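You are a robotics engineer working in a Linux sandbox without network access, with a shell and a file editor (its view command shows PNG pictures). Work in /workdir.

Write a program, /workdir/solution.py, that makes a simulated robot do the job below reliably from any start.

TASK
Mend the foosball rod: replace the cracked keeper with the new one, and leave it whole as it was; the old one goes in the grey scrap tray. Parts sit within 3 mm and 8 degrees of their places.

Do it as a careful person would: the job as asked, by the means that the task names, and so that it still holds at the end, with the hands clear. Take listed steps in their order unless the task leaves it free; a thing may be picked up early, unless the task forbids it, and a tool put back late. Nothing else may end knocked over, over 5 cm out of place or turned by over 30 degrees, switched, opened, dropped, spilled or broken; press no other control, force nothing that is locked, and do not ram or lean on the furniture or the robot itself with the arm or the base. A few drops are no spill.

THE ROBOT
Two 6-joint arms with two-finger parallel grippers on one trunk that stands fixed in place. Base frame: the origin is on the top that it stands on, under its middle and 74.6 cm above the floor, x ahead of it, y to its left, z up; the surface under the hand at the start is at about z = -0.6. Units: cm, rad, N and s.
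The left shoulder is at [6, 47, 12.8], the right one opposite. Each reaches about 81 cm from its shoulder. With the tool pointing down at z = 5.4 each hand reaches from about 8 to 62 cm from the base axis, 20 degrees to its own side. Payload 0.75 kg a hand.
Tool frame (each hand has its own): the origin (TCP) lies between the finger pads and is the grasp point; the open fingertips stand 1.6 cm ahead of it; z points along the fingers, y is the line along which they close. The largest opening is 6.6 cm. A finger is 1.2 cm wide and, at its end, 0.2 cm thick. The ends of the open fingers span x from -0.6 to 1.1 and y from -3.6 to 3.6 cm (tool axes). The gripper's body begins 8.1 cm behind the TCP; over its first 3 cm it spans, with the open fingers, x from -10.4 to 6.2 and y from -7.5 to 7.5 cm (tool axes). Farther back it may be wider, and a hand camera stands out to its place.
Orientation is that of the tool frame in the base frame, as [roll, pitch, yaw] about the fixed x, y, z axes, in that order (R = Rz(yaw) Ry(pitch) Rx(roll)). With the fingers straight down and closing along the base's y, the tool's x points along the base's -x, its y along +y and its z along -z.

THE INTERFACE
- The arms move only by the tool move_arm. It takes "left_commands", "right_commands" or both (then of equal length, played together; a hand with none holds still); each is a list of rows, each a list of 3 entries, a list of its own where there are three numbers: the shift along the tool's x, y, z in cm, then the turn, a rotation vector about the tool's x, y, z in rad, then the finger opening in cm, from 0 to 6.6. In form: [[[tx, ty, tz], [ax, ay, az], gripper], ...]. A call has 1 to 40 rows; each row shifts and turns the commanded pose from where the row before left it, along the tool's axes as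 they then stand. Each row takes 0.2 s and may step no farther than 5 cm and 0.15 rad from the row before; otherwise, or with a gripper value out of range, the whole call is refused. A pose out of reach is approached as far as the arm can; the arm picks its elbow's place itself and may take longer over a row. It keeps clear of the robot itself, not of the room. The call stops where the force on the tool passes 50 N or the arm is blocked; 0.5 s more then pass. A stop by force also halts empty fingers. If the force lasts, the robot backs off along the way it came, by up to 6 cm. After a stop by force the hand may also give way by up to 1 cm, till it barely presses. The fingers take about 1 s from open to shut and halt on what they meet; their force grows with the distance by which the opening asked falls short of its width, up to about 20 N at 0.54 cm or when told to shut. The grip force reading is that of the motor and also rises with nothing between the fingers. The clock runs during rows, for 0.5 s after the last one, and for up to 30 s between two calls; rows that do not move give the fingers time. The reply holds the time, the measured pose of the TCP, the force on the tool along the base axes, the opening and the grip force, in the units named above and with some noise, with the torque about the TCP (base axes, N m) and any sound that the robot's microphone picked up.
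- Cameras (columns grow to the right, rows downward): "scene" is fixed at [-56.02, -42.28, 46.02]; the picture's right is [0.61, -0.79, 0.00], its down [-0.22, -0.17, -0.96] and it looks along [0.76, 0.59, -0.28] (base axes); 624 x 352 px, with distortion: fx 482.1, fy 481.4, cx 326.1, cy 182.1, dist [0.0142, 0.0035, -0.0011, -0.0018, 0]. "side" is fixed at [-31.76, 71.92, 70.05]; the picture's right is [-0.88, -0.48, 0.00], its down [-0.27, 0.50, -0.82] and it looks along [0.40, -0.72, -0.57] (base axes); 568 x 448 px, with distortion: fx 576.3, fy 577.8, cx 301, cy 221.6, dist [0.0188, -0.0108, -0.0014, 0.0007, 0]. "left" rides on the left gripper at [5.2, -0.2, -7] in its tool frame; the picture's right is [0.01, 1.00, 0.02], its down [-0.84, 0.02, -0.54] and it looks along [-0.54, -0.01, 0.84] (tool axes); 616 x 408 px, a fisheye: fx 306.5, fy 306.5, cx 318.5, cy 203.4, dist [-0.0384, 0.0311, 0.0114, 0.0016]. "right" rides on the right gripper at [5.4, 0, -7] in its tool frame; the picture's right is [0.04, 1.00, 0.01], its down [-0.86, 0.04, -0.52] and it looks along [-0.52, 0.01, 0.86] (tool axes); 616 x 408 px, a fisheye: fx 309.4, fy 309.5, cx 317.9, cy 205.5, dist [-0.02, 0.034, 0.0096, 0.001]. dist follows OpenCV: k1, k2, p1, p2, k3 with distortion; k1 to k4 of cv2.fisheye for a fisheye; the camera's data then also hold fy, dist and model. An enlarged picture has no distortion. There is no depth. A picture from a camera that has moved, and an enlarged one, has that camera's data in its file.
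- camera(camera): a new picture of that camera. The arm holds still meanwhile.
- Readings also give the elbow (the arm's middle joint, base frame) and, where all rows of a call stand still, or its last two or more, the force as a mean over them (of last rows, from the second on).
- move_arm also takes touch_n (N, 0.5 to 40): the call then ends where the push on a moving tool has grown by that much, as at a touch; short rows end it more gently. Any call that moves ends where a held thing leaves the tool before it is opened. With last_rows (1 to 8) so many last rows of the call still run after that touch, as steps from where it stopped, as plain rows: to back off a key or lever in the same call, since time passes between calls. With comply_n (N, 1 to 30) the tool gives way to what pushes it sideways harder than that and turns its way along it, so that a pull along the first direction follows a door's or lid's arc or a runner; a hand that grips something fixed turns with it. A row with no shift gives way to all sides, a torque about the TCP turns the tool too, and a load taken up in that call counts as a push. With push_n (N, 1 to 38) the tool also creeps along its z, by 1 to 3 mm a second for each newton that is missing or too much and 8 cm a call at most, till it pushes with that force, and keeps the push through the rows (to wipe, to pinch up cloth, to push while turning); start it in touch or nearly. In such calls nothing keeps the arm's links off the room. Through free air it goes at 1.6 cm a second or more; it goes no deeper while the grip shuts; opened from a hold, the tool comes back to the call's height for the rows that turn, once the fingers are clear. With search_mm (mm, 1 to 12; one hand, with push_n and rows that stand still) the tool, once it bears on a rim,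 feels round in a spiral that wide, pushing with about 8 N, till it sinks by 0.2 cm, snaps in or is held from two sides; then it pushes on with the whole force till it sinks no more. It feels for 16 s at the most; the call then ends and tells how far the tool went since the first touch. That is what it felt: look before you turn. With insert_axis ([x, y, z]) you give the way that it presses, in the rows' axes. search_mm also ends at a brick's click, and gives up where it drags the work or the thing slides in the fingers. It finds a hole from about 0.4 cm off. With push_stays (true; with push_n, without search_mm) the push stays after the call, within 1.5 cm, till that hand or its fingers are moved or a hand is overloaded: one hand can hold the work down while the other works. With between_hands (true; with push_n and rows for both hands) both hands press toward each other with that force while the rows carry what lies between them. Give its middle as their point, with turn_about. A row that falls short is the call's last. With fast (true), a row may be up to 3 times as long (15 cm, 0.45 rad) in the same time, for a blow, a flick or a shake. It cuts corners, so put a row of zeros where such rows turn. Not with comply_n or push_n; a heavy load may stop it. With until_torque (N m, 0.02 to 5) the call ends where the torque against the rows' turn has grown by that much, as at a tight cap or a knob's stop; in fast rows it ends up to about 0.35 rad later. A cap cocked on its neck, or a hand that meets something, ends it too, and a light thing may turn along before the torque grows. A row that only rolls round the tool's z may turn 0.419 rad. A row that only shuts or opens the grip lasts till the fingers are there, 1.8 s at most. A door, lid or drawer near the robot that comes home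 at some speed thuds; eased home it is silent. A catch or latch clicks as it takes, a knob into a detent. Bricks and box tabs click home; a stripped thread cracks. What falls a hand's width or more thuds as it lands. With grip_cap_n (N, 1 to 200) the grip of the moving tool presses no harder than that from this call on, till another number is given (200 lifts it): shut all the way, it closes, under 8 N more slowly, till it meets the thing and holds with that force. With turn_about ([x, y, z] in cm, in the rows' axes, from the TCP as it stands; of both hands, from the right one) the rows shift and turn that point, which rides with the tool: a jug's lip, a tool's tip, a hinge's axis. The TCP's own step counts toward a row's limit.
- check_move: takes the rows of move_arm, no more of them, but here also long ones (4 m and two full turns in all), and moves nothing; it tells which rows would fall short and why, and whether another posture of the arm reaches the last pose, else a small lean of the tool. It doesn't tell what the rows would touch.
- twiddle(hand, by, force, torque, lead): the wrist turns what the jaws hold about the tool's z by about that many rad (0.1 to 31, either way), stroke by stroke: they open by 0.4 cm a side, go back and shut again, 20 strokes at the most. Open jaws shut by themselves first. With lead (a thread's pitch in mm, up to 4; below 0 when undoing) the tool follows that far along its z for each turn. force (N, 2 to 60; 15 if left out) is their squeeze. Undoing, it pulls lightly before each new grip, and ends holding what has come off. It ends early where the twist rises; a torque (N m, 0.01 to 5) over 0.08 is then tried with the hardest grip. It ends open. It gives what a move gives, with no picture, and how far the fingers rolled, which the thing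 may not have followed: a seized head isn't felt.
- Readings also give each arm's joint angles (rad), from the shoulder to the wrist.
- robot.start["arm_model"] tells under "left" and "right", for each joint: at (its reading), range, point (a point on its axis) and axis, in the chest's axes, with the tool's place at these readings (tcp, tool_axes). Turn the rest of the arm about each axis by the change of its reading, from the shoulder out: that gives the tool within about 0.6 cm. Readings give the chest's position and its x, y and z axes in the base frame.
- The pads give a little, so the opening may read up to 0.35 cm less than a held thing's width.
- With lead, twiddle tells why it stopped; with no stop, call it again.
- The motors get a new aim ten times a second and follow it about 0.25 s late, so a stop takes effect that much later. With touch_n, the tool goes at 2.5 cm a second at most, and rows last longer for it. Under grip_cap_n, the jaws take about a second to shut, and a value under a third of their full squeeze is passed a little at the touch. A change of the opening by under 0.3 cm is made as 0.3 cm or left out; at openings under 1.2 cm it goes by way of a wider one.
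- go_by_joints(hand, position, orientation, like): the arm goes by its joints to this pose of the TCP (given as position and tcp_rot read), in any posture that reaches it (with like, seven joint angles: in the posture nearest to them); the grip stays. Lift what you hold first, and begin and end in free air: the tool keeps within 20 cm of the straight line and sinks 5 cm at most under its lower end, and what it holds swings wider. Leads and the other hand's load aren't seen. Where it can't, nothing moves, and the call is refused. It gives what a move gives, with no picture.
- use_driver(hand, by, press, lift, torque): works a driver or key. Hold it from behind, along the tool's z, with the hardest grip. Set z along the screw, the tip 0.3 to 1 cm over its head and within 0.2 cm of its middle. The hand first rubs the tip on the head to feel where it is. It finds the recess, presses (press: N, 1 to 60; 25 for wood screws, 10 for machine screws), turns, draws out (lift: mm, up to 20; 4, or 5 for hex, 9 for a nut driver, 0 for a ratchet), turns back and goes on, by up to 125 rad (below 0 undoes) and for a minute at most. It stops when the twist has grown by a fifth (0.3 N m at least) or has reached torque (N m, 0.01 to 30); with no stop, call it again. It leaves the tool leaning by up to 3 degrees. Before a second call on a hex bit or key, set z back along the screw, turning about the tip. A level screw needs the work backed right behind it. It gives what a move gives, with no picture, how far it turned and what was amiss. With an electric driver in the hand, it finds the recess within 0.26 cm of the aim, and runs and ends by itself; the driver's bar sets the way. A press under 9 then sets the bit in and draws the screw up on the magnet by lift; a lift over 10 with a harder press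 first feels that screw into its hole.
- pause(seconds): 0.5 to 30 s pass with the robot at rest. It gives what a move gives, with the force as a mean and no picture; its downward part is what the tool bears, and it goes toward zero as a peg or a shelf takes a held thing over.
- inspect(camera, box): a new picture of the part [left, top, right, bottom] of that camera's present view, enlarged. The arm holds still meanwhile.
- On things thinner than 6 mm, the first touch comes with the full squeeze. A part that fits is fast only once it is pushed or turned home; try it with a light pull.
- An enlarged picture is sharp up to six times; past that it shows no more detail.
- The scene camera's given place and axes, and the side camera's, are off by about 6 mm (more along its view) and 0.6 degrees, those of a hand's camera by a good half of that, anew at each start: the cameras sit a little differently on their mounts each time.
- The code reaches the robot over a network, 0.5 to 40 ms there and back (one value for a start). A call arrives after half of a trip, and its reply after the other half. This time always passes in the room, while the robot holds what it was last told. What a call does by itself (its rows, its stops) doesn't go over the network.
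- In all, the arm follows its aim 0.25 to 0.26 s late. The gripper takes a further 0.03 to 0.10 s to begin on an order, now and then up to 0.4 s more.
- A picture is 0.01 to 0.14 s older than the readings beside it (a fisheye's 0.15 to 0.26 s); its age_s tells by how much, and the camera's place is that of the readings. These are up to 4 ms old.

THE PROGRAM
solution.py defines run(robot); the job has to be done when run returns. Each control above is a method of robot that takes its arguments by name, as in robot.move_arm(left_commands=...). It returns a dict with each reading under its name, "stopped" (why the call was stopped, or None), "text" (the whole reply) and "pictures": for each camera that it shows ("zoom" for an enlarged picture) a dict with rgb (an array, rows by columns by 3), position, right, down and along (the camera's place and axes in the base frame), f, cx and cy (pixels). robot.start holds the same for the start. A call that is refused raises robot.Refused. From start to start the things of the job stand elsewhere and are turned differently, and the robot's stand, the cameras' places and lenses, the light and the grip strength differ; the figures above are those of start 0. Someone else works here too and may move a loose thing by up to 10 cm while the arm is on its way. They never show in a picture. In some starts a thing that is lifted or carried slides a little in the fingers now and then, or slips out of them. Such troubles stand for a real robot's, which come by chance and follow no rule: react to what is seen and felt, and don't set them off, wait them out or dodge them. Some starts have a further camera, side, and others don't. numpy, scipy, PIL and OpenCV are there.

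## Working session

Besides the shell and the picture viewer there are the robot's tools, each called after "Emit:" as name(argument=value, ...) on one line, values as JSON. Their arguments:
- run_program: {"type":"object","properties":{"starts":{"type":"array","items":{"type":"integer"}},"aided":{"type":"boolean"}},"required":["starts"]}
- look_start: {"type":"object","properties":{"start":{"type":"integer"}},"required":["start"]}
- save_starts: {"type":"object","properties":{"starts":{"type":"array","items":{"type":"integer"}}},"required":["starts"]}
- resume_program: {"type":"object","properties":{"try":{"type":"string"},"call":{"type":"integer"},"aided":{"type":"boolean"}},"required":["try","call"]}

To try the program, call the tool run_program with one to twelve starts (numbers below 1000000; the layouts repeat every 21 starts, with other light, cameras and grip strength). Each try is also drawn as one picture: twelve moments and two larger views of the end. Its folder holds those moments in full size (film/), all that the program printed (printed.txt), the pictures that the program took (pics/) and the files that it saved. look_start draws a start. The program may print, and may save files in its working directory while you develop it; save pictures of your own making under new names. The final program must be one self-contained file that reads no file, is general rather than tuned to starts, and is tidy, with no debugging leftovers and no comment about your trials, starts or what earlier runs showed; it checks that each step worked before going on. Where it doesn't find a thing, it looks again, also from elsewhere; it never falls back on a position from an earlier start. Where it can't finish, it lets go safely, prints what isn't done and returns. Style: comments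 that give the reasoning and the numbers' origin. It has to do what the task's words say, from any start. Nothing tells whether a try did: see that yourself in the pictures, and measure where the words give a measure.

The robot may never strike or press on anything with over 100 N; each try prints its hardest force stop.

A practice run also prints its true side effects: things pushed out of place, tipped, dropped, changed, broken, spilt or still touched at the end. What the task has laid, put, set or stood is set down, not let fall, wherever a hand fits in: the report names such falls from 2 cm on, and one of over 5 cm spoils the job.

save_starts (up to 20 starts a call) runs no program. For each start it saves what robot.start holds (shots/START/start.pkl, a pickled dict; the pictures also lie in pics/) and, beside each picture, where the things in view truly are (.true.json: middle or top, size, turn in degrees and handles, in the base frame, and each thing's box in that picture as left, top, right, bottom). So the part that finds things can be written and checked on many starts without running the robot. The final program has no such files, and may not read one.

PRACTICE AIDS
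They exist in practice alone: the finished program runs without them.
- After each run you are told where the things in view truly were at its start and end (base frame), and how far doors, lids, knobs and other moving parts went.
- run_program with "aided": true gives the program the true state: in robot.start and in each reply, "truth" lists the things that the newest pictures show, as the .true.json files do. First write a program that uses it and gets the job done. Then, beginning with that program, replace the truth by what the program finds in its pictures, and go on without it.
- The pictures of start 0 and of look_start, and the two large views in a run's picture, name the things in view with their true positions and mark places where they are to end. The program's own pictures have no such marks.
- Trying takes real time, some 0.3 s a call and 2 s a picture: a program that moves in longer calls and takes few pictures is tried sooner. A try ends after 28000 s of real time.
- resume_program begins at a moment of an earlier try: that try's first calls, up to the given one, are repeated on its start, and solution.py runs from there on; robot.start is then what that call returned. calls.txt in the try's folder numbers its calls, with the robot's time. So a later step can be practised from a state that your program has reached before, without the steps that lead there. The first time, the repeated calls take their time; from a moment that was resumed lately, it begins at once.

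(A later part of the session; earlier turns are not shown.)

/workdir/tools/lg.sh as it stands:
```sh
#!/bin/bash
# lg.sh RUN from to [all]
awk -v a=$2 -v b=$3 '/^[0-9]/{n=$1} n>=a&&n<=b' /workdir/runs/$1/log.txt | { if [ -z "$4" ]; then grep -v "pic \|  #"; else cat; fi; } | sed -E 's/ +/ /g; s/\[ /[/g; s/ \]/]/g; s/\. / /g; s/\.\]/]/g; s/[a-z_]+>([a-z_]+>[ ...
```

```bash
cd /workdir && cat src/e_arm.py src/f_eyes.py
```

```text
# ---------------------------------------------------------------------------
# Moving. Goals are true poses of the tool in the stand's frame.
# ---------------------------------------------------------------------------

class Setback(Exception):
    """A step didn't work out; it may be tried again."""


class Arm:
    # The joints are springs. These rates (N cm per rad) come from the force read
    # against the command's lead while pressing on something fixed.
    SPRINGS = 100 * np.array([130, 110, 300, 90, 120, 15])

    def __init__(self, robot, world, hand):
        self.robot, self.world, self.hand, self.chain = robot, world, hand, world.chains[hand]
        self.opening = self.gap = 6.6
        self.held = None
        self.force, self.heard = np.zeros(3), ""
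        self.lead = np.zeros(6)  # how far each joint's command is ahead of it

    @property
    def angles(self):
        return self.world.angles[self.hand]

    @property
    def tool(self):
        return self.world.place(self.hand, "stand")

    def posture(self, goals, seed=None):
        """The readings at which the tool truly stands at these goals."""
        if seed is None:  # elbow up and tool down, as at the start
            seed = self.chain.at * (1, 0, 0, 0, 0, 0) + (0, 0, 1.5, 0, 1.4, 0)
        goals = self.world.place("stand") @ goals @ inv(self.world.frames[self.hand].local)
        return self.chain.solve(goals, seed) - self.world.offsets[self.hand]

    def slack(self, angles):
        """How far friction leaves each joint behind its command, in rad. At shoulder
        and elbow it grows with the load, that is with the reach: by 0.45 and 0.19 mrad
        for each cm. A little less is allowed for, so that the tool doesn't overshoot."""
        tool, joints, _ = self.chain.forward(angles)
        reach = length(((tool[:3, 3] + joints[4]) / 2 - joints[1])[:2])
        return np.array([2, 0.39 * reach, 0.16 * reach, 3, 3, 2]) / 1000

    def send(self, aims=(), still=3):
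        """One call that takes the command through these postures. Still rows at its
        end let the arm come to rest for the reading, and for the next picture, which is
        a quarter of a second old. False if it was cut short."""
        aims = np.array([self.angles + self.lead, *aims])
        tools = self.chain.tool(aims)
        motions = [offset(a, b) for a, b in zip(tools, tools[1:])] + [np.zeros(6)] * still
        rows = [[motion[:3].tolist(), motion[3:].tolist(), self.opening] for motion in motions]
        reply = self.robot.move_arm(**{self.hand + "_commands": rows})
        for hand in HANDS:
            self.world.follow(hand, read_tool(reply, hand),
                              np.array(reply[hand + "_joint angles"])[JOINTS])
        self.gap = reply[self.hand + "_finger_gap"]
        self.world.frames[self.hand].shape = hand_shape(round(self.gap, 1))
        force = reply.get(self.hand + "_mean force", reply[self.hand + "_wrist_force"])
        self.force = np.array(force) @ self.world.place("stand")[:3, :3]
        self.heard += reply["text"]
        self.lead = aims[-1] - self.angles
        if reply["stopped"] or "out of reach" in reply["text"]:
            # The command didn't get there; the springs' tension tells where it stayed.
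            tool, rates = self.chain.rates(self.angles)
            load = np.array([force, 100 * np.array(reply[self.hand + "_wrist_torque"])])
            self.lead = -(load @ tool[:3, :3]).ravel() @ rates / self.SPRINGS
            return False
        return True

    def play(self, path):
        """Goes through these postures, a row for each, with each joint's command ahead
        by its slack in the direction in which it is to go. False if it was cut short."""
        for part in np.array_split(path, 1 + len(path) // 36):
            start, before, lead, wanted, aims = self.angles, self.angles, self.lead, self.lead, []
            for angles in part:
                # Steps under 1.5 mrad, a count of the encoder, don't turn a joint round.
                going, slack = np.abs(angles - before) > 0.0015, self.slack(angles)
                wanted = np.where(going, np.sign(angles - before) * slack, wanted)
                before = np.where(going, angles, before)
                lead = wanted.clip(lead - slack, lead + slack)  # all at once, it would jerk
                aims.append(angles + lead)
            if not self.send(aims + [part[-1] + wanted]):
                self.lead = self.lead.clip(-slack, slack)
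                return False
            # A joint that stuck is somewhere within its slack. One that moved trails by
            # just that, and whatever else it lacks is sag, which the next move makes up.
            stuck = np.abs(self.angles - start) < 0.002
            self.lead = np.where(stuck, self.lead.clip(-slack, slack), wanted)
        return True

    def relax(self):
        """Takes the command back to where the tool is, so that it presses no more."""
        slack = self.slack(self.angles) / 2
        self.send(self.angles + np.linspace(self.lead, self.lead.clip(-slack, slack), 5)[1:])

    def slide(self, way, distance, limit, until=None):
        """Moves a guided part this far along a unit vector, and lets the hand give
        way to the guide. Ends early at a force (N, as read) or a sound."""
        start, self.heard, gone, moved, push, stuck = self.tool, "", 0, 0, 0, False
        for _ in range(int(2 * distance) + 20):
            spare, rest = limit + self.force @ way, distance - gone
            if rest <= 0 or spare < 0 or push > limit + 8 or until and until in self.heard:
                break
            # Steps grow while they go through, and shrink toward what is to be met.
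            step = min(max(moved, 0) + 0.3, np.clip(rest / 4, 0.3, 1.5), rest + 0.1)
            # Each starts where the guide has put the tool, so that no side force builds up.
            goal = self.posture(pose(start[:3, :3], self.tool[:3, 3] + step * way), self.angles)
            if self.chain.leeway(goal) < 0:
                break
            rates = self.chain.rates(goal + self.world.offsets[self.hand])[1]
            along = np.r_[way @ start[:3, :3], 0, 0, 0]
            tension = along @ rates / self.SPRINGS  # each joint's lead for a newton of push
            free = np.sign(np.linalg.solve(rates, along)) * self.slack(goal)
            # Where it sticks, a rock through the joints' slack lets them yield to the guide.
            rock = (0, -1, -1, 0, 1) if stuck else (1,)
            aims = goal + push * tension + np.outer(rock, free)
            self.send([(self.angles + self.lead + aims[0]) / 2, *aims])
            moved = (self.tool - start)[:3, 3] @ way - gone
            gone, stuck = gone + moved, moved < 0.4 * step
            more = 4 if stuck else (step - moved) / (along @ rates @ tension)
            push = max(push + min(more, 4, limit + 1 + self.force @ way), 0)
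        self.relax()

    def line(self, goal, step=1.5):
        """Takes the tool straight to a goal, so many cm a row. False if it was cut short."""
        motion = offset(self.tool, goal)
        count = 2 + int(max(length(motion[:3]) / step, length(motion[3:]) / 0.08))
        path = self.posture(nudged(self.tool, np.linspace(0, motion, count + 1)[1:]), self.angles)
        if not (np.abs(np.diff(path, axis=0, prepend=[self.angles])) < 1).all():
            raise Setback("a place is out of reach")
        return self.play(path)

    def settle(self, goal, within):
        """Goes straight to a goal in free air and corrects by the readings."""
        before = np.inf
        for count in range(8):
            miss = offset(goal, self.tool)
            miss = max(length(miss[:3]), 7 * length(miss[3:]))  # turns count by a keeper's reach
            # Friction reads as up to 7 N upward, and two moves overcome any slack.
            if self.force[2] > 14 and count or count > 2 and miss > max(0.6, 0.7 * before):
                self.line(self.tool @ shift(-count * min(miss, 1.5) * Z))
                raise Setback("the hand met something")
            if miss < within * (1 + count // 4):
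                return
            if not self.line(goal):
                raise Setback("the hand was stopped")
            before = miss

    def grip(self, opening):
        self.opening = float(opening)
        self.send(still=5)

    def clearance(self, postures, ignore=(), gap=None, load=None, fine=False):
        """For each posture, the least distance (up to 3 cm) from the hand and the
        forearm, and from a load (name, pose in the hand), to everything else. In fine
        moves the fingers' ends are placed three times better than the rest."""
        world = self.world
        tools, joints, _ = self.chain.forward(postures + world.offsets[self.hand])
        skin = hand_shape(round(self.gap if gap is None else gap, 1)).skin
        if load:
            skin = np.vstack([skin, apply(load[1], PARTS[load[0]].shape.skin)])
        forearm = np.linspace(joints[:, 4], joints[:, 2], 12, axis=1)
        points = np.concatenate([apply(tools, skin), forearm], axis=1)
        girth = np.r_[np.zeros(len(skin)), np.linspace(4.5, 2.5, 12)]
        worth = np.r_[np.where(fine & (skin[:, 2] > -2), 3, 1), np.ones(12)]
        room = apply(inv(world.place("stand")), points)[..., 2] - TABLE
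        for name in set(world.bodies()) - {self.hand, self.hand + " forearm", self.held, *ignore}:
            shape, local = world.frames[name].shape, apply(inv(world.place(name)), points)
            beyond = np.maximum(local - shape.corners.max(0), shape.corners.min(0) - local)
            near = length(beyond.clip(0)) < 3 + girth
            grace = 0.4 if name == "post" else 0  # the robot itself keeps the arm off that
            if near.any():
                room[near] = np.min([room[near]] + [solid.distance(local[near]) + grace
                                                    for solid in shape.solids], 0)
        return (worth * (room - girth)).min(1).clip(max=3)

    def load_room(self, goals, load, ignore):
        """The least distance from a load to the post and to what stands off the rod."""
        world, room = self.world, np.full(len(goals), 3.0)
        for name in set(world.bodies()) & {"post", *PARTS} - {load[0], *ignore}:
            place = world.place(name, "stand")
            if name == "post" or length(place[1:3, 3] - PARTS[name].seat[1:3, 3]) > 0.7:
                points = apply(inv(place) @ goals @ load[1], PARTS[load[0]].shape.skin)
                room = np.min([room] + [solid.distance(points).min(1)
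                                        for solid in world.frames[name].shape.solids], 0)
        return room

    def merit(self, goals, ignore=(), gap=None, load=None):
        """How good each tool pose is: clear of things (in cm, up to 1.5), within easy
        reach, and not much tilted. Below 0 it won't do."""
        merits = np.full(goals.shape[:-2], -9.0)
        chosen = goals[..., 2, 2] < -0.3
        if chosen.any():
            postures = self.posture(goals[chosen])
            leeway = self.chain.leeway(postures)
            chosen[chosen] = usable = leeway > 0.06
            if usable.any():
                room = self.clearance(postures[usable], ignore, gap, fine=True).clip(max=1.5)
                if load:  # it is meant to touch the rod, or the table, but nothing loose
                    room = np.minimum(room, self.load_room(goals[chosen], load, ignore))
                ease = (ramp(leeway[usable], -0.2, 0.35) * (0.6 - 0.4 * goals[chosen][:, 2, 2])
                        * (0.9 - 0.1 * postures[usable, 1]))  # leaning out, the shoulder sticks more
                merits[chosen] = np.minimum(room, room * ease)
        return merits

    def spaced(self, corners):
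        """Postures along straight lines between these, a row apart, easing in and out."""
        fine = np.vstack([np.linspace(a, b, 20) for a, b in zip(corners, corners[1:])])
        tools = self.chain.tool(fine)
        steps = offset(tools[:-1], tools[1:])
        rows = np.cumsum(np.r_[0, np.maximum(length(steps[:, :3]) / 2, length(steps[:, 3:]) / 0.075)])
        marks = rows[-1] * (1 - np.cos(np.linspace(0, np.pi, int(rows[-1]) + 3)[1:])) / 2
        return np.column_stack([np.interp(marks, rows, joint) for joint in fine.T])

    def travel(self, goal):
        """Goes to a goal by the joints, over or round whatever is in the way."""
        end = self.posture(goal)
        if self.chain.leeway(end) <= 0:
            raise Setback("a place is out of reach")
        load = self.held and (self.held, self.world.place(self.held, self.hand))
        ends = self.clearance(np.array([self.angles, end]), load=load)
        places, best = self.chain.tool(np.array([self.angles, end]))[:, :3, 3], (-9, None)
        for attempt in range(40):
            # First straight, then over ever higher lifts, then with detours as well.
            lifts = min(attempt, 5) * 3 * Z + (attempt > 5) * RANDOM.normal(0, (6, 5, 3), (2, 3))
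            vias = shift(lifts) @ np.array([self.tool, goal])
            vias[:, 2, 3] = vias[:, 2, 3].clip(max=19)
            corners = self.posture(vias, np.array([self.angles, end]))
            if attempt and (self.chain.leeway(corners) < 0.02).any():
                continue
            path = self.spaced([self.angles, *(corners if attempt else []), end])
            # 2 cm of room are wanted, but near the ends only what there is.
            away = length(self.chain.tool(path)[:, None, :3, 3] - places)
            spare = (self.clearance(path, load=load) - (ends - 0.4 + 0.1 * away).min(1).clip(max=2))
            best = max(best, (spare.min(), path), key=lambda pair: pair[0])
            if best[0] >= 0:
                break
        if best[0] < -1:
            raise Setback("no free way for the arm")
        if not self.play(best[1]):
            raise Setback("the arm was stopped on its way")
# ---------------------------------------------------------------------------
# Looking: which pictures to take, and what to believe of them.
# ---------------------------------------------------------------------------

GOOD = 0.62  # a right fit has 75 to 100 % of its silhouette on edges, a chance one under half


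class Eyes:
    def __init__(self, robot, world):
        self.robot, self.world = robot, world
        self.landmarks = ["stand", "old", "pin", "bumper"]  # what is known to stay put

    def view(self, camera, points=None):
        """An enlarged picture of these points (stand's frame), or a wide one without
        them. None if they lie outside the camera's view."""
        lens = self.robot.start["pictures"][camera]
        size, centre = np.array(lens["rgb"].shape[1::-1]), np.array([lens["cx"], lens["cy"]])
        # Farther out than 36 degrees a fisheye's picture stretches too much.
        limits = np.array([centre - 195, centre + 195] if camera in HANDS else [0 * size, size])
        low, high = limits
        if points is not None:
            local = apply(self.world.place("stand", camera + " eye"), points)
            angles = np.arctan2(length(local[:, :2]), local[:, 2])[:, None].clip(max=1.4)
            radii = angles if camera in HANDS else np.tan(angles)
            pixels = (centre + lens["f"] * radii * unit(local[:, :2])).clip(*limits)
            low, high = pixels.min(0), pixels.max(0)
            if (high - low).min() < 5:
                return None
        half = np.maximum((high - low) / 2, size / 12)  # sharp up to six times
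        box = np.array([(low + high) / 2 - half, (low + high) / 2 + half]).clip(0, size)
        picture = self.robot.inspect(camera=camera, box=box.astype(int).ravel().tolist())
        picture = picture["pictures"]["zoom"]
        if camera in HANDS:
            self.world.follow(camera, read_camera(picture) @ inv(self.world.mounts[camera]))
        return View(camera, picture)

    def around(self, name, margin):
        """The corners of a box round a body, in the stand's frame."""
        corners = self.world.frames[name].shape.corners
        box = itertools.product(*zip(corners.min(0) - margin, corners.max(0) + margin))
        return apply(self.world.place(name, "stand"), list(box))

    def use(self, view, names):
        """Corrects the world by what a picture shows of a group of bodies. Returns
        for each that should show whether it did."""
        seen = {}
        while view and names:
            fit = match(self.world, view, names)
            # A scrap of outline would fit anywhere within a wide doubt.
            unsure = self.world.doubt(names[0], view.eye)[:3].max() > 0.7
            if not fit or not fit.shares or unsure and fit.shown < 0.3:
                break
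            worst = min(fit.shares, key=fit.shares.get)
            if fit.shares[worst] >= GOOD and fit.colour > 0.25:
                self.world.accept(fit.change, fit.covariance)
                return {**seen, **dict.fromkeys(fit.shares, True)}
            seen[worst], names = False, [name for name in names if name != worst]
        return seen

    def look(self, name, cameras):
        """Measures a body with each of these cameras. True if one of them saw it,
        False if none did that should have, None if it is hidden from all."""
        verdicts = []
        for camera in cameras:
            margin = 2 + 2 * self.world.doubt(name, camera + " eye")[:3].max()
            view = self.view(camera, None if camera in HANDS else self.around(name, margin))
            self.use(view, [other for other in self.landmarks if other != name])
            verdicts += self.use(view, [name]).values()
        return max(verdicts, default=None)

    def find(self, names, camera, rests, shapes):
        """Seeks a body, with what hangs on it, all over one camera's view. Each likely
        place gets an enlarged picture, and the best fit of all is taken if it is good."""
        world, name = self.world, names[0]
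        parent, best = world.frames[name].parent, (0, None)
        # The stand is level, at a height known to 1 cm; the rest lies on its table.
        doubt = (1, 1, 0.25, 0.02, 0.02, 0.25) if parent else (1, 1, 0.7, 0, 0, 0.1)
        world.frames[name].shape = None
        twins = [world.place(other, parent)[:3, 3] for other in {"old", "new"} & {*world.bodies()}]
        wide = self.view(camera)
        if parent:
            self.use(wide, self.landmarks)
        world.frames[name].shape = shapes[0]
        for guess in guesses(world, wide, names, rests, 5):
            if parent and any(length(guess[:3, 3] - twin) < 2.5 for twin in twins):
                continue
            world.put(name, parent, guess, doubt, shapes[0])
            view = self.view(camera, self.around(name, 3))
            for shape in shapes if view else []:
                world.put(name, parent, guess, doubt, shape)
                fit = match(world, view, names)
                if not fit or fit.quality < 0.3:
                    break
                if fit.quality > GOOD + 0.08 and fit.colour > 0.4 and fit.shown > 0.4:
                    best = max(best, (fit.quality + 0.3 * fit.colour, (guess, shape, fit)),
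                               key=lambda pair: pair[0])
        if not best[1]:
            world.frames[name].shape = None
            return False
        guess, shape, fit = best[1]
        world.put(name, parent, guess, doubt, shape)
        world.accept(fit.change, fit.covariance)
        return True

    def clutter(self, spots, cameras):
        """For places on the table, how unlike bare table the 5 cm round each look:
        bare, it has no strong edge and the table's usual hue. One clear view is enough."""
        disc = np.mgrid[-5:5.1:0.25, -5:5.1:0.25, 0:1].reshape(3, -1).T
        points, result = spots[:, None] + disc[length(disc) < 5], np.full(len(spots), 9.0)
        for camera in cameras:
            view = self.view(camera, points[:, ::50].reshape(-1, 3))
            if not view:
                continue
            local = apply(self.world.place("stand", view.eye), points)
            scale = view.f / np.median(local[..., 2])
            light = np.log(cv2.GaussianBlur(view.rgb, (0, 0), max(0.1 * scale, 0.5)) + 10)
            slope = np.hypot(*(length(part) for part in np.gradient(light, axis=(0, 1)))) * scale
            pixels = view.project(local)
            inside = view.holds(pixels)
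            columns, rows = np.moveaxis(pixels.astype(int).clip(0, view.size - 1), -1, 0)
            hue = (light - light.mean(2, keepdims=True))[rows, columns]
            if inside.any():
                odd = slope[rows, columns] + 4 * length(hue - np.median(hue[inside], 0))
                result = np.minimum(result, np.percentile(np.where(inside, odd, 9), 98, axis=1))
        return result
```

```bash
cd /workdir && cat src/d_vision.py; cat dev/hook.py; cat dev/plan.py; ls dev tools
```

```text
# ---------------------------------------------------------------------------
# Seeing: a shape's outline is drawn where the filter expects it, and is moved
# onto the picture's edges, first by a search and then by least squares.
# ---------------------------------------------------------------------------

RANDOM = np.random.default_rng(0)


def ramp(values, zero, one):
    return np.clip((values - zero) / (one - zero), 0, 1)


class View:
    """An enlarged picture, which has no distortion, and maps made of it."""

    def __init__(self, camera, picture):
        self.eye = camera + " eye"
        self.f, self.centre = picture["f"], np.array([picture["cx"], picture["cy"]])
        self.rgb = cv2.GaussianBlur(picture["rgb"].astype(np.float32), (0, 0), 0.7)
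        self.size = np.array(self.rgb.shape[1::-1])
        # Soft classes from ratios of the channels, since light and cast differ.
        red, green, blue = np.moveaxis(self.rgb + 8, 2, 0)
        top = np.maximum(np.maximum(red, green), blue)
        low = np.minimum(np.minimum(red, green), blue)
        bright = top / np.percentile(top[::8, ::8], 85)
        self.colours = np.zeros((8,) + top.shape, np.float32)
        self.colours[RED] = ramp(green / red, 0.6, 0.43)
        self.colours[FADED] = ramp(green / red, 0.85, 0.6)
        self.colours[YELLOW] = ramp(blue / green, 0.55, 0.25) * ramp(green / red, 0.55, 0.7)
        self.colours[BLUE] = ramp(red / blue, 1.0, 0.75)
        self.colours[BLACK] = ramp(bright, 0.5, 0.27) * ramp(low / top, 0.4, 0.6)
        self.colours[PALE] = ramp(low / top, 0.55, 0.8) * ramp(bright, 0.25, 0.45)
        self.levels = {}

    def project(self, points):
        return points[..., :2] / np.maximum(points[..., 2:], 0.5) * self.f + self.centre

    def holds(self, pixels, margin=-3):
        return ((pixels >= -margin) & (pixels < self.size + margin)).all(-1)

    def flow(self, points):
        """Pixels that these points move per small motion in the camera's axes."""
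        depth = points[:, 2, None, None]
        slide = (np.eye(2, 3) - points[:, :2, None] / depth * Z) * self.f / depth
        return np.concatenate([slide, np.cross(points[:, None], slide)], 2)

    def level(self, step):
        """Edge directions and colours in cells of so many pixels, with an empty border."""
        if step not in self.levels:
            def coarse(layer):
                small = cv2.resize(layer, None, fx=1 / step, fy=1 / step,
                                   interpolation=cv2.INTER_AREA)
                return np.pad(cv2.GaussianBlur(small, (0, 0), 1.5), 1)
            dx, dy = cv2.Sobel(self.rgb, -1, 1, 0) / 8, cv2.Sobel(self.rgb, -1, 0, 1) / 8
            xx, yy, xy = (np.einsum("ijk,ijk->ij", *pair) for pair in ((dx, dx), (dy, dy), (dx, dy)))
            # Directions go by their double angle, so that clutter averages to nothing.
            norm = (xx + yy + 30) / min(step / 2 + 0.5, 3)
            self.levels[step] = (coarse((xx - yy) / norm), coarse(2 * xy / norm),
                                 np.array([coarse(layer) for layer in self.colours]))
        return self.levels[step]

    def likeness(self, line, pixels, step):
        """How well an outline fits at each of many sets of pixels: it should run
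        along edges, with its colour on the inside only."""
        cosine, sine, colours = self.level(step)
        rows, columns = cosine.shape

        def cells(inward):
            at = ((pixels + 0.5) / step + (1 - inward * line.normals)).astype(np.int32)
            return at[..., 1].clip(0, rows - 1) * columns + at[..., 0].clip(0, columns - 1)
        (nx, ny), on, layers = line.normals.T, cells(0), line.colours * rows * columns
        return (cosine.take(on) * (nx * nx - ny * ny) + sine.take(on) * 2 * nx * ny
                + colours.take(layers + cells(2)) - 0.7 * colours.take(layers + cells(-2))).mean(-1)

    def edges_near(self, line, reach):
        """Along each normal: where edges lie, in pixels, and how much each is believed."""
        steps = np.arange(-reach - 2.5, reach + 2.6, 0.5)
        rays = line.pixels[:, None] + steps[:, None] * line.normals[:, None]
        along = line.normals[:, None, ::-1] * (1, -1)
        profile = sum(cv2.remap(self.rgb, (rays + side * along).astype(np.float32), None,
                                cv2.INTER_LINEAR, borderMode=cv2.BORDER_REPLICATE)
                      for side in (-2, -1, 0, 1, 2)) / 5
        slope = length(profile[:, 6:-4] - profile[:, 4:-6])
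        slope = np.pad(slope, ((0, 0), (1, 1)), constant_values=1e3)
        before, slope, after = slope[:, :-2], slope[:, 1:-1], slope[:, 2:]
        peaks = (slope > before) & (slope >= after)
        places = steps[5:-5] + peaks * (before - after) / np.minimum(before + after - 2 * slope,
                                                                    -1e-6) / 4
        at = rays.round().astype(int).clip(0, self.size - 1)
        colour = self.colours[line.colours[:, None], at[..., 1], at[..., 0]]
        agrees = np.where(line.outer[:, None], ramp(colour[:, :-10] - 0.7 * colour[:, 10:],
                                                    -0.4, 0.5), 1)
        return places, peaks * agrees * slope ** 2 / (slope ** 2 + 8 ** 2), colour[:, len(steps) // 2 - 5]


def outline(world, view, names, trial=None, most=200, margin=-3, hiders=None):
    """Samples of the bodies' visible edges: points in the camera's frame, pixels,
    outward normals, colours, and whether they lie on a solid's silhouette."""
    camera, parts = world.trace(view.eye, trial)[0], []
    for number, name in enumerate(names):
        shape, local = world.frames[name].shape, inv(camera) @ world.trace(name, trial)[0]
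        facing = np.einsum("ik,ijk->ij", inv(local)[:3, 3] - shape.edges[:, 0],
                           shape.edges[:, 2:]) > 0
        outer = facing[:, 0] != facing[:, 1]
        shown = np.nonzero(outer | facing.all(1) & shape.sharp)[0]
        first, second = apply(local, shape.edges[shown, 0]), apply(local, shape.edges[shown, 1])
        spans = np.minimum(length(view.project(first) - view.project(second)), 900) + 1e-6
        ends = np.cumsum(spans)
        marks = np.arange(1, ends[-1], np.clip(ends[-1] / most, 2, 1600 / most))
        edge = np.searchsorted(ends, marks)
        way = (second - first)[edge]
        points = first[edge] + way * ((ends[edge] - marks) / spans[edge])[:, None]
        pixels = view.project(points)
        normals = unit(view.project(points + 0.01 * unit(way)) - pixels)[:, ::-1] * (1, -1)
        inner = view.project(points + 0.01 * unit(apply(local, shape.middles[shown[edge]]) - points))
        normals *= np.sign(((pixels - inner) * normals).sum(1, keepdims=True))
        seen = (points[:, 2] > 1) & view.holds(pixels, margin)
        parts.append([values[seen] for values in (
            np.full(len(edge), number), points, pixels, normals,
            shape.colours[shown[edge]], outer[shown[edge]])])
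    fields = [np.concatenate(values) for values in zip(*parts)]
    seen, rays, ranges = np.ones(len(fields[1]), bool), unit(fields[1]), length(fields[1])
    for name in hiders or world.bodies():
        eye = inv(world.trace(name, trial)[0]) @ camera
        for solid in world.frames[name].shape.solids:
            seen &= solid.entry(eye[:3, 3], rays @ eye[:3, :3].T) > ranges - 0.02
    labels = "bodies", "points", "pixels", "normals", "colours", "outer"
    return SimpleNamespace(**{label: values[seen] for label, values in zip(labels, fields)})


def silhouette(line, most=150):
    """At most so many of the line's outer samples."""
    chosen = np.nonzero(line.outer)[0]
    chosen = chosen[::len(chosen) // most + 1]
    return SimpleNamespace(**{label: values[chosen] for label, values in vars(line).items()})


def search(world, view, names):
    """Tries poses drawn from the filter's doubt, ever closer round the best ones,
    and returns the error terms that explain the winner."""
    line = silhouette(outline(world, view, names, margin=20))
    if len(line.points) < 15:
        return None
    local, rates = world.between(view.eye, names[0])
    doubt = rates @ world.covariance @ rates.T + 1e-10 * np.eye(6)
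    flow = (view.flow(line.points) @ adjoint(local)).reshape(-1, 6)
    metric = flow.T @ flow / len(flow)
    blur = np.sqrt(np.trace(metric @ doubt))
    if blur < 3:
        return np.zeros(len(world.covariance))
    points, trust = apply(inv(local), line.points), np.linalg.inv(doubt)
    tries = 1.5 * RANDOM.normal(size=(3000, 6)) @ np.linalg.cholesky(doubt).T
    # No cell is wider than a quarter of the doubt, nor so wide that the shape is lost.
    widest = min(blur / 4, length(line.pixels.std(0)) / 8)
    for step in [s for s in (8, 8, 4, 4, 2, 2) if s <= max(widest, 2)] + [1, 1]:
        scores = view.likeness(line, view.project(apply(nudged(local, tries), points)), step)
        best = tries[np.argsort(0.003 * ((tries @ trust) * tries).sum(1) - scores)[:40]]
        stir = np.linalg.cholesky(np.linalg.inv(trust + metric / (0.8 * step) ** 2))
        tries = np.vstack([best, np.repeat(best, 20, 0) + RANDOM.normal(size=(800, 6)) @ stir.T])
    return world.covariance @ rates.T @ trust @ best[0]


def match(world, view, names):
    """Fits a group of bodies to a picture without changing the world. Returns the
    fit, with each body's share of silhouette that lies on an edge, or None if
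    too little of them would show."""
    trial, first = search(world, view, names), world.frames[names[0]]
    if trial is None:
        return None
    for reach in 9, 5, 3:
        line = outline(world, view, names, trial)
        if line.outer.sum() < 15:
            return None
        places, beliefs, inside = view.edges_near(line, reach)
        flow = np.einsum("ni,nij->nj", line.normals, view.flow(line.points))
        rates, weights = np.zeros((len(flow), len(trial))), np.where(line.outer, 1.0, 0.5)
        for number, name in enumerate(names):
            local, motion = world.between(view.eye, name, trial)
            own = line.bodies == number
            rates[own] = flow[own] @ adjoint(local) @ motion
            # Neighbouring samples share their errors: a body counts for 20 at most.
            weights[own] *= min(0.2, 20 / max(own.sum(), 1))
        slop = np.hypot(0.7, (0.1 if first.shape.rough else 0.02) * view.f / line.points[:, 2:])
        targets = places + (rates @ trial)[:, None]
        for width in np.geomspace(reach / 2, reach / 5, 6):
            misses, scale = targets - (rates @ trial)[:, None], np.maximum(width, slop)
            shares = beliefs * np.exp(-0.5 * (misses / scale) ** 2)
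            shares *= weights[:, None] / (shares.sum(1, keepdims=True) + 0.1) / scale ** 2
            gain = np.eye(len(trial)) + world.covariance @ (rates.T * shares.sum(1)) @ rates
            trial = np.linalg.solve(gain, world.covariance @ (rates.T @ (shares * targets).sum(1)))
    hits = ramp((beliefs * (np.abs(misses) < 1.6 * slop)).max(1), 0.05, 0.3)
    groups = [line.outer & (line.bodies == number) for number in range(len(names))]
    tinted = line.outer & (line.colours != PLAIN)
    whole = outline(world, view, names, trial, margin=1e4, hiders=names)
    covariance = np.linalg.solve(gain, world.covariance)
    if first.shape.rough:  # it is placed, but mustn't calibrate anything else
        others = np.delete(np.arange(len(trial)), first.terms)
        trial[others] = 0
        covariance[np.ix_(others, others)] = world.covariance[np.ix_(others, others)]
    return SimpleNamespace(
        change=trial, covariance=covariance, line=line, shown=line.outer.sum() / whole.outer.sum(),
        quality=hits[line.outer].mean(), colour=(inside[tinted].sum() + 1) / (tinted.sum() + 2),
        shares={name: hits[own].mean() for name, own in zip(names, groups) if own.sum() >= 15})


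def guesses(world, view, names, rests, count):
    """Sweeps the first body, with what hangs on it, over the table in each of its
    ways to rest (poses in its parent), and returns the likeliest poses."""
    frame = world.frames[names[0]]
    parent, camera = world.place(frame.parent), world.place(view.eye, frame.parent)
    # Everything that either hand could reach, in steps of 0.6 cm.
    grid = np.mgrid[-14:40:0.6, -36:36:0.6, 0:1].reshape(3, -1).T
    grid = apply(inv(parent), grid) * (1, 1, 0)
    middles = apply(inv(camera), grid + rests[0][:3, 3])
    shown = (middles[:, 2] > 5) & view.holds(view.project(middles), 10)
    if not shown.any():
        return []
    step = int(np.clip(round(0.25 * view.f / np.median(middles[shown, 2])), 1, 8))
    grid, before, found = grid[shown], frame.local, []
    # An outline keeps its form over a patch that is small beside the camera's distance.
    patches = np.unique((grid - grid.min(0)) // (0.5 * np.median(middles[shown, 2])), axis=0,
                        return_inverse=True)[1].ravel()
    for patch, rest in itertools.product(range(patches.max() + 1), rests):
        places = grid[patches == patch]
        frame.local = shift(places.mean(0)) @ rest
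        line = silhouette(outline(world, view, names, None, 100, 1e4, names), 50 * len(names))
        if len(line.points) >= 10:
            moved = line.points + ((places - places.mean(0)) @ camera[:3, :3])[:, None]
            scores = view.likeness(line, view.project(moved.astype(np.float32)), step)
            found += [(scores[i], shift(places[i]) @ rest) for i in np.argsort(-scores)[:30]]
    frame.local, best = before, []
    for _, guess in sorted(found, key=lambda pair: -pair[0]):
        if len(best) < count and all(length(guess[:3, 3] - other[:3, 3]) > 3 for other in best):
            best.append(guess)
    return best
# ---- development hooks ----
import sys as _sys,pickle as _pk,time as _time,traceback as _tb
_sys.path.insert(0,'/workdir/dev')
from show import overlay as _overlay
np.set_printoptions(precision=2,suppress=True,linewidth=220)
_L=open('log.txt','w');_T=[];_N=[0];_G={};_R=[]
def LOG(*a): print(*a,file=_L,flush=True)
_match=match
def match(world,view,names):
    f=_match(world,view,names)
    if f:
        t=f"#{len(_T)} {view.eye[:2]} "+' '.join(f'{k}{v*100:.0f}' for k,v in f.shares.items())+f' c{f.colour*100:.0f}'
        d=offset(world.place(names[0],view.eye),world.between(view.eye,names[0],f.change)[0])
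        LOG('      ',t,'n',f.line.outer.sum(),'d',d[:3],(d[3:]/DEG).round(1),'s',round(world.doubt(names[0],view.eye)[:3].max(),2))
        _T.append(cv2.imencode('.jpg',_overlay(view,f.line,t),[1,92])[1])
    return f
def _stack(): return '>'.join(f.name for f in _tb.extract_stack()[:-2] if f.filename==_stack.__code__.co_filename and f.name not in('run','send','play','<lambda>','<genexpr>','<listcomp>','attempt','mend','achieve','g','view','look','line','bear'))
class _Robot:
    def __init__(s,r): s.r=r;s.start=r.start;s.Refused=r.Refused
    def __getattr__(s,k):
        def call(**a):
            _N[0]+=1;o=getattr(s.r,k)(**a)
            _R.append((k,a,{**o,'pictures':{c:{x:y for x,y in p.items() if x!='rgb'} for c,p in o['pictures'].items()}}))
            if k=='move_arm':
                h='left' if 'left_commands' in a else 'right';w=_G.get('w');q=np.array(o[h+'_joint angles'])[JOINTS]
                T=inv(w.place('stand'))@w.chains[h].tool(w.chains[h].solve(read_tool(o,h),q)+w.offsets[h]);F=np.array(o.get(h+'_mean force',o[h+'_wrist_force']))@w.place('stand')[:3,:3]
                x=[l for l in o['text'].split('\n') if not l.startswith(('left_','right_','clock','chest','left joints','right joints','stops so'))]
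                LOG(_N[0],f"t{o['clock']:.0f}",h[0],_stack(),len(a[h+'_commands']),'p',T[:3,3],'F',F.round(0),'g',o[h+'_finger_gap'],o[h+'_grip_force'],*x)
            elif k=='inspect':
                _G['truth']={t['name']:t for t in o.get('truth',[]) if 'centre' in t}
                LOG(_N[0],'pic',a['camera'],_stack())
            return o
        return call
_init=World.__init__
def _i(s,start): _init(s,start);_G['w']=s
World.__init__=_i
_print=print
def print(*a,**k):
    _print(*a,**k)
    if not k: LOG('!!',_N[0],*a)
for _n in ('check_hold','let_go','stayed','find'):
    def _w(f,_n=_n):
        def g(s,a,*k):
            n=a if isinstance(a,str) else a.held
            try: return f(s,a,*k)
            finally:
                w=s.world;p=w.frames[n].parent
                LOG('   =>',_n,n,(s.misfit(n) if n in PARTS else offset(pose(),s.at(n)))/np.repeat([1,DEG],3),*(('hand',w.place(n,p)[:3,3],'x',w.place(n,p)[:3,0]) if p in HANDS else ()))
        return g
    setattr(Job,_n,_w(getattr(Job,_n)))
_run=run
def run(robot):
    t=_time.process_time()
    try: _run(_Robot(robot))
    finally:
        _pk.dump(_T,open('tiles.pkl','wb'));_pk.dump((robot.start,_R),open('replies.pkl','wb'));LOG('cpu',_time.process_time()-t)
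"""fake(start): a Job with the true places, no robot"""
import pickle,json,glob,sys
from sol import *
np.set_printoptions(precision=2,suppress=True,linewidth=200)
def truth(n):
    T={}
    for f in glob.glob(f'/workdir/shots/{n}/pics/*.true.json'):
        t=json.load(open(f));t=t if isinstance(t,list) else t.get('things',t)
        for x in t:
            if 'centre' in x or 'middle' in x: T[x['name']]=x
    return T
def fake(n):
    s=pickle.load(open(f'/workdir/shots/{n}/start.pkl','rb'));T=truth(n)
    if 'cracked keeper' not in T: return None
    job=Job(SimpleNamespace(start=s));w=job.world;P=lambda k,dz:shift(np.array(T[k]['centre'])+dz*Z)@spin(T[k]['yaw']*DEG*Z)
    S=P('cracked keeper',2.08);w.put('stand',None,S,spread(0,0),STAND)
    for k in ('old','pin','bumper'): w.frames[k].shape=PARTS[k].shape
    w.put('new','stand',inv(S)@P('new keeper',2.08),spread(0,0),PARTS['new'].shape)
    w.put('tray','stand',inv(S)@(P('grey scrap tray',-1.75) if 'grey scrap tray' in T else shift((1,18,S[2,3]-10))@spin(-95*DEG*Z)),spread(0,0),TRAYS[0])
    foot=max(8,job.at('new')[1,3]+2.5);w.put("leaflet","stand",shift((0,foot,TABLE))@spin(-27*DEG*X),spread(0,0),Shape([block((-30,30),(0,20),(3,30))]))
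    for a in job.arms:
        x,y,z,h=LOOKOUTS[a.hand][0];put(job,a,inv(S)@shift((x,y,z))@spin(h*DEG*Z)@spin(np.pi*X))
    return job
def put(job,a,tool):
    q=a.posture(tool);job.world.follow(a.hand,a.chain.tool(q),q)
def d(T): return f'z{T[:3,2].round(1)} x{T[:3,0].round(1)}'.replace('  ',' ').replace('[ ','[').replace(' ]',']')
def why(job,arm,T,gap):
    w=job.world;q=arm.posture(T[None]);o=[f'lee{arm.chain.leeway(q)[0]:.2f}']
    if arm.chain.leeway(q)[0]<0: return o[0]
    B=set(w.bodies());t=arm.clearance(q,B,gap,fine=True)[0]
    if t<1.5:o.append(f'table{t:.1f}')
    for b in B:
        c=arm.clearance(q,B-{b},gap,fine=True)[0]
        if c<min(1.5,t): o.append(f'{b}{c:.1f}')
    return ' '.join(o)
dev:
__pycache__
armerr.py
crop.py
dims.json
dims.py
drift.py
exp1.py
fit1.py
fitf.py
fitf2.py
gripview.py
hook.py
kin0.py
plan.py
plot.py
replay.py
show.py
sol.py
t1.py
t2.py
t3.py
t4.py
tq.py
tq2.py
tq3.py
views15.pkl
x1.py
x2.py
x3.py
x4.py
x5.py
x6.py
x7.py
y1.py
y2.py
y3.py
y4.py
y5.py

tools:
build.py
ed.py
lg.sh
mont.py
pics.py
res.py
summ.py
tiles.py
```

```bash
cd /workdir && grep -n '!!' runs/016_start*/log.txt | cut -c1-150; ls runs/016_start19
```

```text
runs/016_start1/log.txt:823:!! 382 The rod is mended.
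runs/016_start11/log.txt:971:!! 454 The rod is mended.
runs/016_start19/log.txt:377:!! 178 Setback: the hand met something.
runs/016_start19/log.txt:392:!! 183 Setback: a place is out of reach.
runs/016_start19/log.txt:825:!! 382 The rod is mended.
runs/016_start3/log.txt:829:!! 373 The rod is mended.
runs/016_start5/log.txt:880:!! 382 The rod is mended.
runs/016_start8/log.txt:194:!! 62 Setback: there is no place to put the bumper down.
runs/016_start8/log.txt:449:!! 194 Setback: the hand met something.
runs/016_start8/log.txt:489:!! 212 Setback: the hand met something.
runs/016_start8/log.txt:958:!! 437 The rod is mended.
calls.txt
film
film.png
log.txt
pics
printed.txt
replies.pkl
solution.py
tiles.pkl
```

```bash
cd /workdir && tools/lg.sh 016_start19 150 215; echo ------; tools/lg.sh 016_start8 50 75; echo; tools/lg.sh 016_start8 172 235
```

```text
150 t199 r take_off>slide 5 p [13.77 -0.1 0.62] F [-9 0 -1] g 2.75 33.0
151 t201 r take_off>slide 5 p [14 -0.1 0.61] F [-10 1 -3] g 2.75 33.3
152 t202 r take_off>slide 5 p [14.36 -0.11 0.72] F [-9 -0 -1] g 2.75 33.0
153 t204 r take_off>slide 5 p [14.59 -0.08 0.82] F [-8 0 -1] g 2.75 33.2
154 t205 r take_off>slide 5 p [14.95 -0.05 0.86] F [-8 -0 -1] g 2.75 33.0
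155 t207 r slide>relax 7 p [14.97 -0.04 0.85] F [-8 0 -1] g 2.75 32.8
 => check_hold old [15.25 -0.02 0.37 0.76 0.25 0.28] hand [0.22 0.01 0.52] x [0.98 0 0.17]
159 t210 r take_off>lift 9 p [15.01 -0.13 3.91] F [-1 0 -6] g 2.75 33.5
 => stayed tray [-18.47 -15.98 -10.05 -0.69 -1.4 3.56]
 => check_hold old [15.3 -0.11 3.42 0.62 0.65 0.29] hand [0.23 0.01 0.5] x [0.98 0 0.17]
164 t216 r carry>travel 25 p [4.51 5.12 20.62] F [8 -1 -5] g 2.75 33.1
165 t222 r carry>travel 25 p [-19.69 -13.3 4.91] F [9 1 -0] g 2.75 33.1
 => check_hold old [-19.54 -13.5 4.36 -7.12 29.77 -10.47] hand [0.24 0 0.49] x [0.99 -0 0.17]
 => stayed tray [-18.45 -15.92 -9.98 -0.68 -1.11 3.28]
173 t225 r scrap>settle 6 p [-19.58 -13.21 3.88] F [-21 -4 2] g 2.75 32.7
174 t227 r scrap>settle 6 p [-19.99 -13.3 4.74] F [15 2 -4] g 2.75 32.6
175 t229 r scrap>settle 9 p [-21.7 -13.85 0.73] F [17 3 4] g 2.75 32.8
176 t231 r scrap>settle 6 p [-21.83 -13.9 0.63] F [8 2 9] g 2.75 32.8
177 t232 r scrap>settle 6 p [-21.47 -14 -1.28] F [11 2 2] g 2.75 32.9
178 t234 r scrap>settle 8 p [-20.05 -13.62 0.74] F [-20 -4 0] g 2.75 32.5
!! 178 Setback: the hand met something.
179 t236 r recover>relax 7 p [-19.95 -13.56 0.52] F [2 -0 -4] g 2.75 33.3
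 => stayed tray [-19.54 -15.87 -10.01 -0.34 -1.35 4.84]
 => check_hold old [-19.83 -13.71 0.13 -6.67 33.87 -12.13] hand [0.27 0 0.47] x [0.96 0 0.28]
!! 183 Setback: a place is out of reach.
184 t239 r recover>relax 7 p [-19.92 -13.59 0.67] F [5 1 -5] g 2.73 33.4
 => stayed tray [-19.65 -15.81 -10.03 -0.14 -1.36 4.56]
 => check_hold old [-19.74 -13.78 0.42 -6.96 33.86 -12.33] hand [0.27 0 0.45] x [0.96 0 0.28]
189 t243 r carry>travel 10 p [-18.69 -15.48 4.34] F [-16 -4 1] g 2.73 32.8
 => check_hold old [-18.75 -15.48 3.56 -0.88 42.13 4.63] hand [0.27 0.01 0.46] x [0.96 0 0.28]
 => stayed tray [-19.65 -15.79 -9.98 0.06 -1.2 4.64]
197 t245 r scrap>settle 6 p [-19.27 -15.84 3.45] F [15 3 -2] g 2.73 32.7
198 t248 r scrap>settle 9 p [-21.42 -15.81 -1.3] F [16 3 -1] g 2.75 32.7
199 t252 r step>scrap 17 p [-17.84 -15.62 -6.53] F [-2 -0 6] g 2.75 33.2
200 t253 r set_down>slide 5 p [-17.92 -15.64 -6.57] F [-3 -1 10] g 2.75 32.9
201 t255 r set_down>slide>relax 7 p [-17.85 -15.62 -6.56] F [5 1 3] g 2.75 33.0
202 t257 r set_down>let_go>grip 5 p [-17.85 -15.59 -6.56] F [2 1 2] g 4.25 0.1
203 t260 r set_down>let_go 14 p [-14.76 -15.21 -0.58] F [-12 -3 -2] g 4.25 0.1
 => let_go old [-17.3 -15.62 -7.71 -4.21 89.76 3.9]
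207 t267 r fetch>retire>travel 32 p [19.87 3.43 15.11] F [-7 1 4] g 4.25 0.0
 => stayed new [15.3 -5.11 -1.31 -0.08 -0.09 19.01]
 => stayed bumper [10.47 -8.02 -8.32 -0.76 -0.72 -2.47]
214 t270 r fetch>take>grip 5 p [19.86 3.49 15] F [-6 2 4] g 4.25 0.1
215 t273 r fetch>take>travel 12 p [16.44 -4.64 6.32] F [-0 1 4] g 4.25 0.0
------
50 t42 r take_off>slide 5 p [12.54 -0 0.45] F [-15 -3 0] g 3.02 32.7
51 t44 r take_off>slide 9 p [12.56 -0.01 0.44] F [-16 -3 2] g 3.02 33.0
52 t46 r take_off>slide 9 p [12.58 -0 0.43] F [-20 -2 -0] g 3.02 33.1
53 t49 r take_off>slide 9 p [13.34 -0.01 0.18] F [-10 -0 3] g 2.98 33.3 heard: pop
54 t50 r take_off>slide 5 p [13.93 -0 0.16] F [-10 -1 4] g 2.95 33.0
55 t52 r take_off>slide 5 p [14.23 0.03 0.16] F [-10 -3 3] g 2.95 33.3
56 t54 r take_off>slide 5 p [14.75 0.14 -0.16] F [-8 -2 -1] g 2.95 33.3
57 t55 r take_off>slide 5 p [15.13 0.28 -0.42] F [-8 -2 -0] g 2.95 32.7
58 t57 r take_off>slide>relax 7 p [15.11 0.26 -0.62] F [-6 -2 1] g 2.95 32.9
 => check_hold bumper [2.45 0.28 -0.85 0.39 1.04 0.26] hand [-0.05 -0.01 0.25] x [0.99 0 -0.15]
62 t60 r take_off>lift 9 p [15.43 0.28 1.91] F [-1 -1 -6] g 2.95 32.2
!! 62 Setback: there is no place to put the bumper down.
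63 t62 r recover>relax 7 p [15.35 0.29 2.02] F [1 0 -4] g 2.95 32.8
 => check_hold bumper [2.64 0.24 1.78 0.36 1.12 0.41] hand [-0.05 -0.01 0.24] x [0.99 0 -0.15]
68 t66 r park>carry>travel 15 p [25.57 5.62 -5.09] F [-7 -2 -1] g 2.95 33.1
 => check_hold bumper [12.98 5.7 -5.4 -0.3 0.66 -39.79] hand [-0.06 -0.01 0.26] x [0.99 0 -0.15]
72 t68 r park>settle 7 p [25.93 5.25 -7.53] F [-0 0 5] g 2.95 32.9
73 t70 r park>settle 6 p [26.14 5.42 -7.72] F [0 -1 5] g 2.95 32.7
74 t71 r park>set_down>slide 5 p [26.24 5.46 -7.97] F [-0 -1 5] g 2.95 32.8
75 t73 r park>set_down>slide 5 p [26.33 5.49 -8.18] F [2 0 8] g 2.95 32.9

 => check_hold old [-15.79 -12.25 1.68 -16.6 58.99 -11.84] hand [0.21 -0.01 0.68] x [-0.81 0 -0.59]
 => stayed tray [-17.98 -16.24 -9.97 0.17 0.41 10.28]
 => check_hold old [-15.8 -12.25 1.68 -16.63 59.16 -11.91] hand [0.19 -0.01 0.68] x [-0.81 0 -0.59]
178 t215 r carry>travel 9 p [-14.32 -13.78 1.43] F [-17 -5 0] g 2.74 33.1
 => check_hold old [-14.51 -13.97 0.72 -14.98 64.38 3.66] hand [0.19 -0.01 0.68] x [-0.81 0 -0.59]
 => stayed tray [-17.98 -16.25 -9.98 0.07 0.45 10.35]
186 t218 r scrap>settle 6 p [-15.19 -14.06 1.24] F [14 5 -2] g 2.74 33.0
187 t220 r scrap>settle 6 p [-14.47 -13.95 0.39] F [-13 -5 -2] g 2.74 33.7
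188 t222 r scrap>settle 6 p [-15.16 -13.96 1.31] F [15 5 -3] g 2.74 32.6
189 t223 r scrap>settle 6 p [-14.69 -13.86 0.54] F [-17 -6 -0] g 2.74 33.1
190 t226 r scrap>settle 9 p [-17.42 -15.18 -3.05] F [16 6 -2] g 2.74 32.5
191 t227 r scrap>settle 6 p [-17.01 -15.1 -3.82] F [-3 -1 3] g 2.74 32.9
192 t229 r scrap>settle 6 p [-17.4 -15.23 -3.06] F [-4 -1 -4] g 2.74 32.9
193 t231 r scrap>settle 6 p [-16.84 -15.24 -3.99] F [-19 -6 -2] g 2.74 33.3
194 t233 r scrap>settle 7 p [-15.4 -14.47 -1.7] F [-17 -6 -2] g 2.74 33.0
!! 194 Setback: the hand met something.
195 t235 r recover>relax 7 p [-15.53 -14.44 -1.44] F [2 0 -3] g 2.74 32.4
 => stayed tray [-17.99 -16.25 -9.98 0.02 0.52 10.38]
 => check_hold old [-15.68 -14.6 -2.11 -14.96 63.99 3.6] hand [0.19 -0.01 0.68] x [-0.81 0 -0.59]
200 t238 r carry>travel 7 p [-14.7 -13.84 1.78] F [-17 -6 -0] g 2.74 33.2
 => check_hold old [-14.87 -14.01 1.07 -14.55 64.71 3.41] hand [0.19 -0.01 0.67] x [-0.81 0 -0.59]
 => stayed tray [-17.99 -16.26 -9.98 -0.06 0.55 10.4]
208 t240 r scrap>settle 6 p [-14.8 -13.91 1.04] F [-2 -1 3] g 2.74 32.5
209 t243 r scrap>settle 9 p [-17.51 -15.18 -3.37] F [16 5 -2] g 2.74 33.1
210 t244 r scrap>settle 6 p [-16.85 -15.13 -3.68] F [-16 -5 -2] g 2.74 33.1
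211 t246 r scrap>settle 6 p [-17.51 -15.18 -2.83] F [0 -0 -4] g 2.74 33.1
212 t248 r scrap>settle 7 p [-16.29 -14.7 -1.59] F [-17 -6 -2] g 2.74 32.7
!! 212 Setback: the hand met something.
213 t250 r recover>relax 7 p [-16.25 -14.62 -1.83] F [-1 0 -3] g 2.74 32.8
 => stayed tray [-18 -16.26 -9.99 -0.1 0.58 10.42]
 => check_hold old [-16.41 -14.79 -2.46 -14.9 64.89 3.41] hand [0.19 -0.01 0.67] x [-0.81 0 -0.59]
218 t253 r carry>travel 8 p [-14.36 -13.76 1.86] F [-15 -5 -1] g 2.74 32.7
 => check_hold old [-14.5 -13.91 1.19 -14.84 64.74 3.52] hand [0.19 -0.01 0.67] x [-0.81 0 -0.59]
 => stayed tray [-18 -16.27 -9.99 -0.14 0.53 10.38]
226 t256 r scrap>settle 6 p [-15 -13.88 0.95] F [11 4 -1] g 2.74 33.3
227 t258 r scrap>settle 9 p [-17.28 -15.26 -3.52] F [16 6 -1] g 2.74 33.0
228 t261 r step>scrap 17 p [-16.05 -15.31 -5.28] F [-14 -4 1] g 2.74 33.1 right hand out of reach, approached as far as the arm can: row 12 (row 12: t
229 t262 r set_down>slide 5 p [-16.01 -15.36 -5.4] F [-13 -5 1] g 2.74 32.9 right hand out of reach, approached as far as the arm can: row 2 (row 2: t
230 t263 r set_down>slide 5 p [-16.02 -15.52 -5.36] F [4 1 -1] g 2.74 33.1 right hand out of reach, approached as far as the arm can: row 2 (row 2: th
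231 t264 r set_down>slide 9 p [-16.02 -15.52 -5.36] F [5 1 -1] g 2.74 33.0 right hand out of reach, approached as far as the arm can: row 1 (row 1: th
232 t264 r set_down>slide 9 p [-16.02 -15.52 -5.36] F [5 1 -1] g 2.74 32.9 right hand out of reach, approached as far as the arm can: row 1 (row 1: th
233 t265 r set_down>slide 9 p [-16.02 -15.52 -5.36] F [4 1 -1] g 2.74 33.3 right hand out of reach, approached as far as the arm can: row 1 (row 1: th
234 t266 r set_down>slide 9 p [-16.02 -15.52 -5.36] F [5 2 -1] g 2.74 33.2 right hand out of reach, approached as far as the arm can: row 1 (row 1: th
235 t268 r set_down>slide>relax 7 p [-16.12 -15.46 -5.33] F [-7 -3 1] g 2.74 32.8
```

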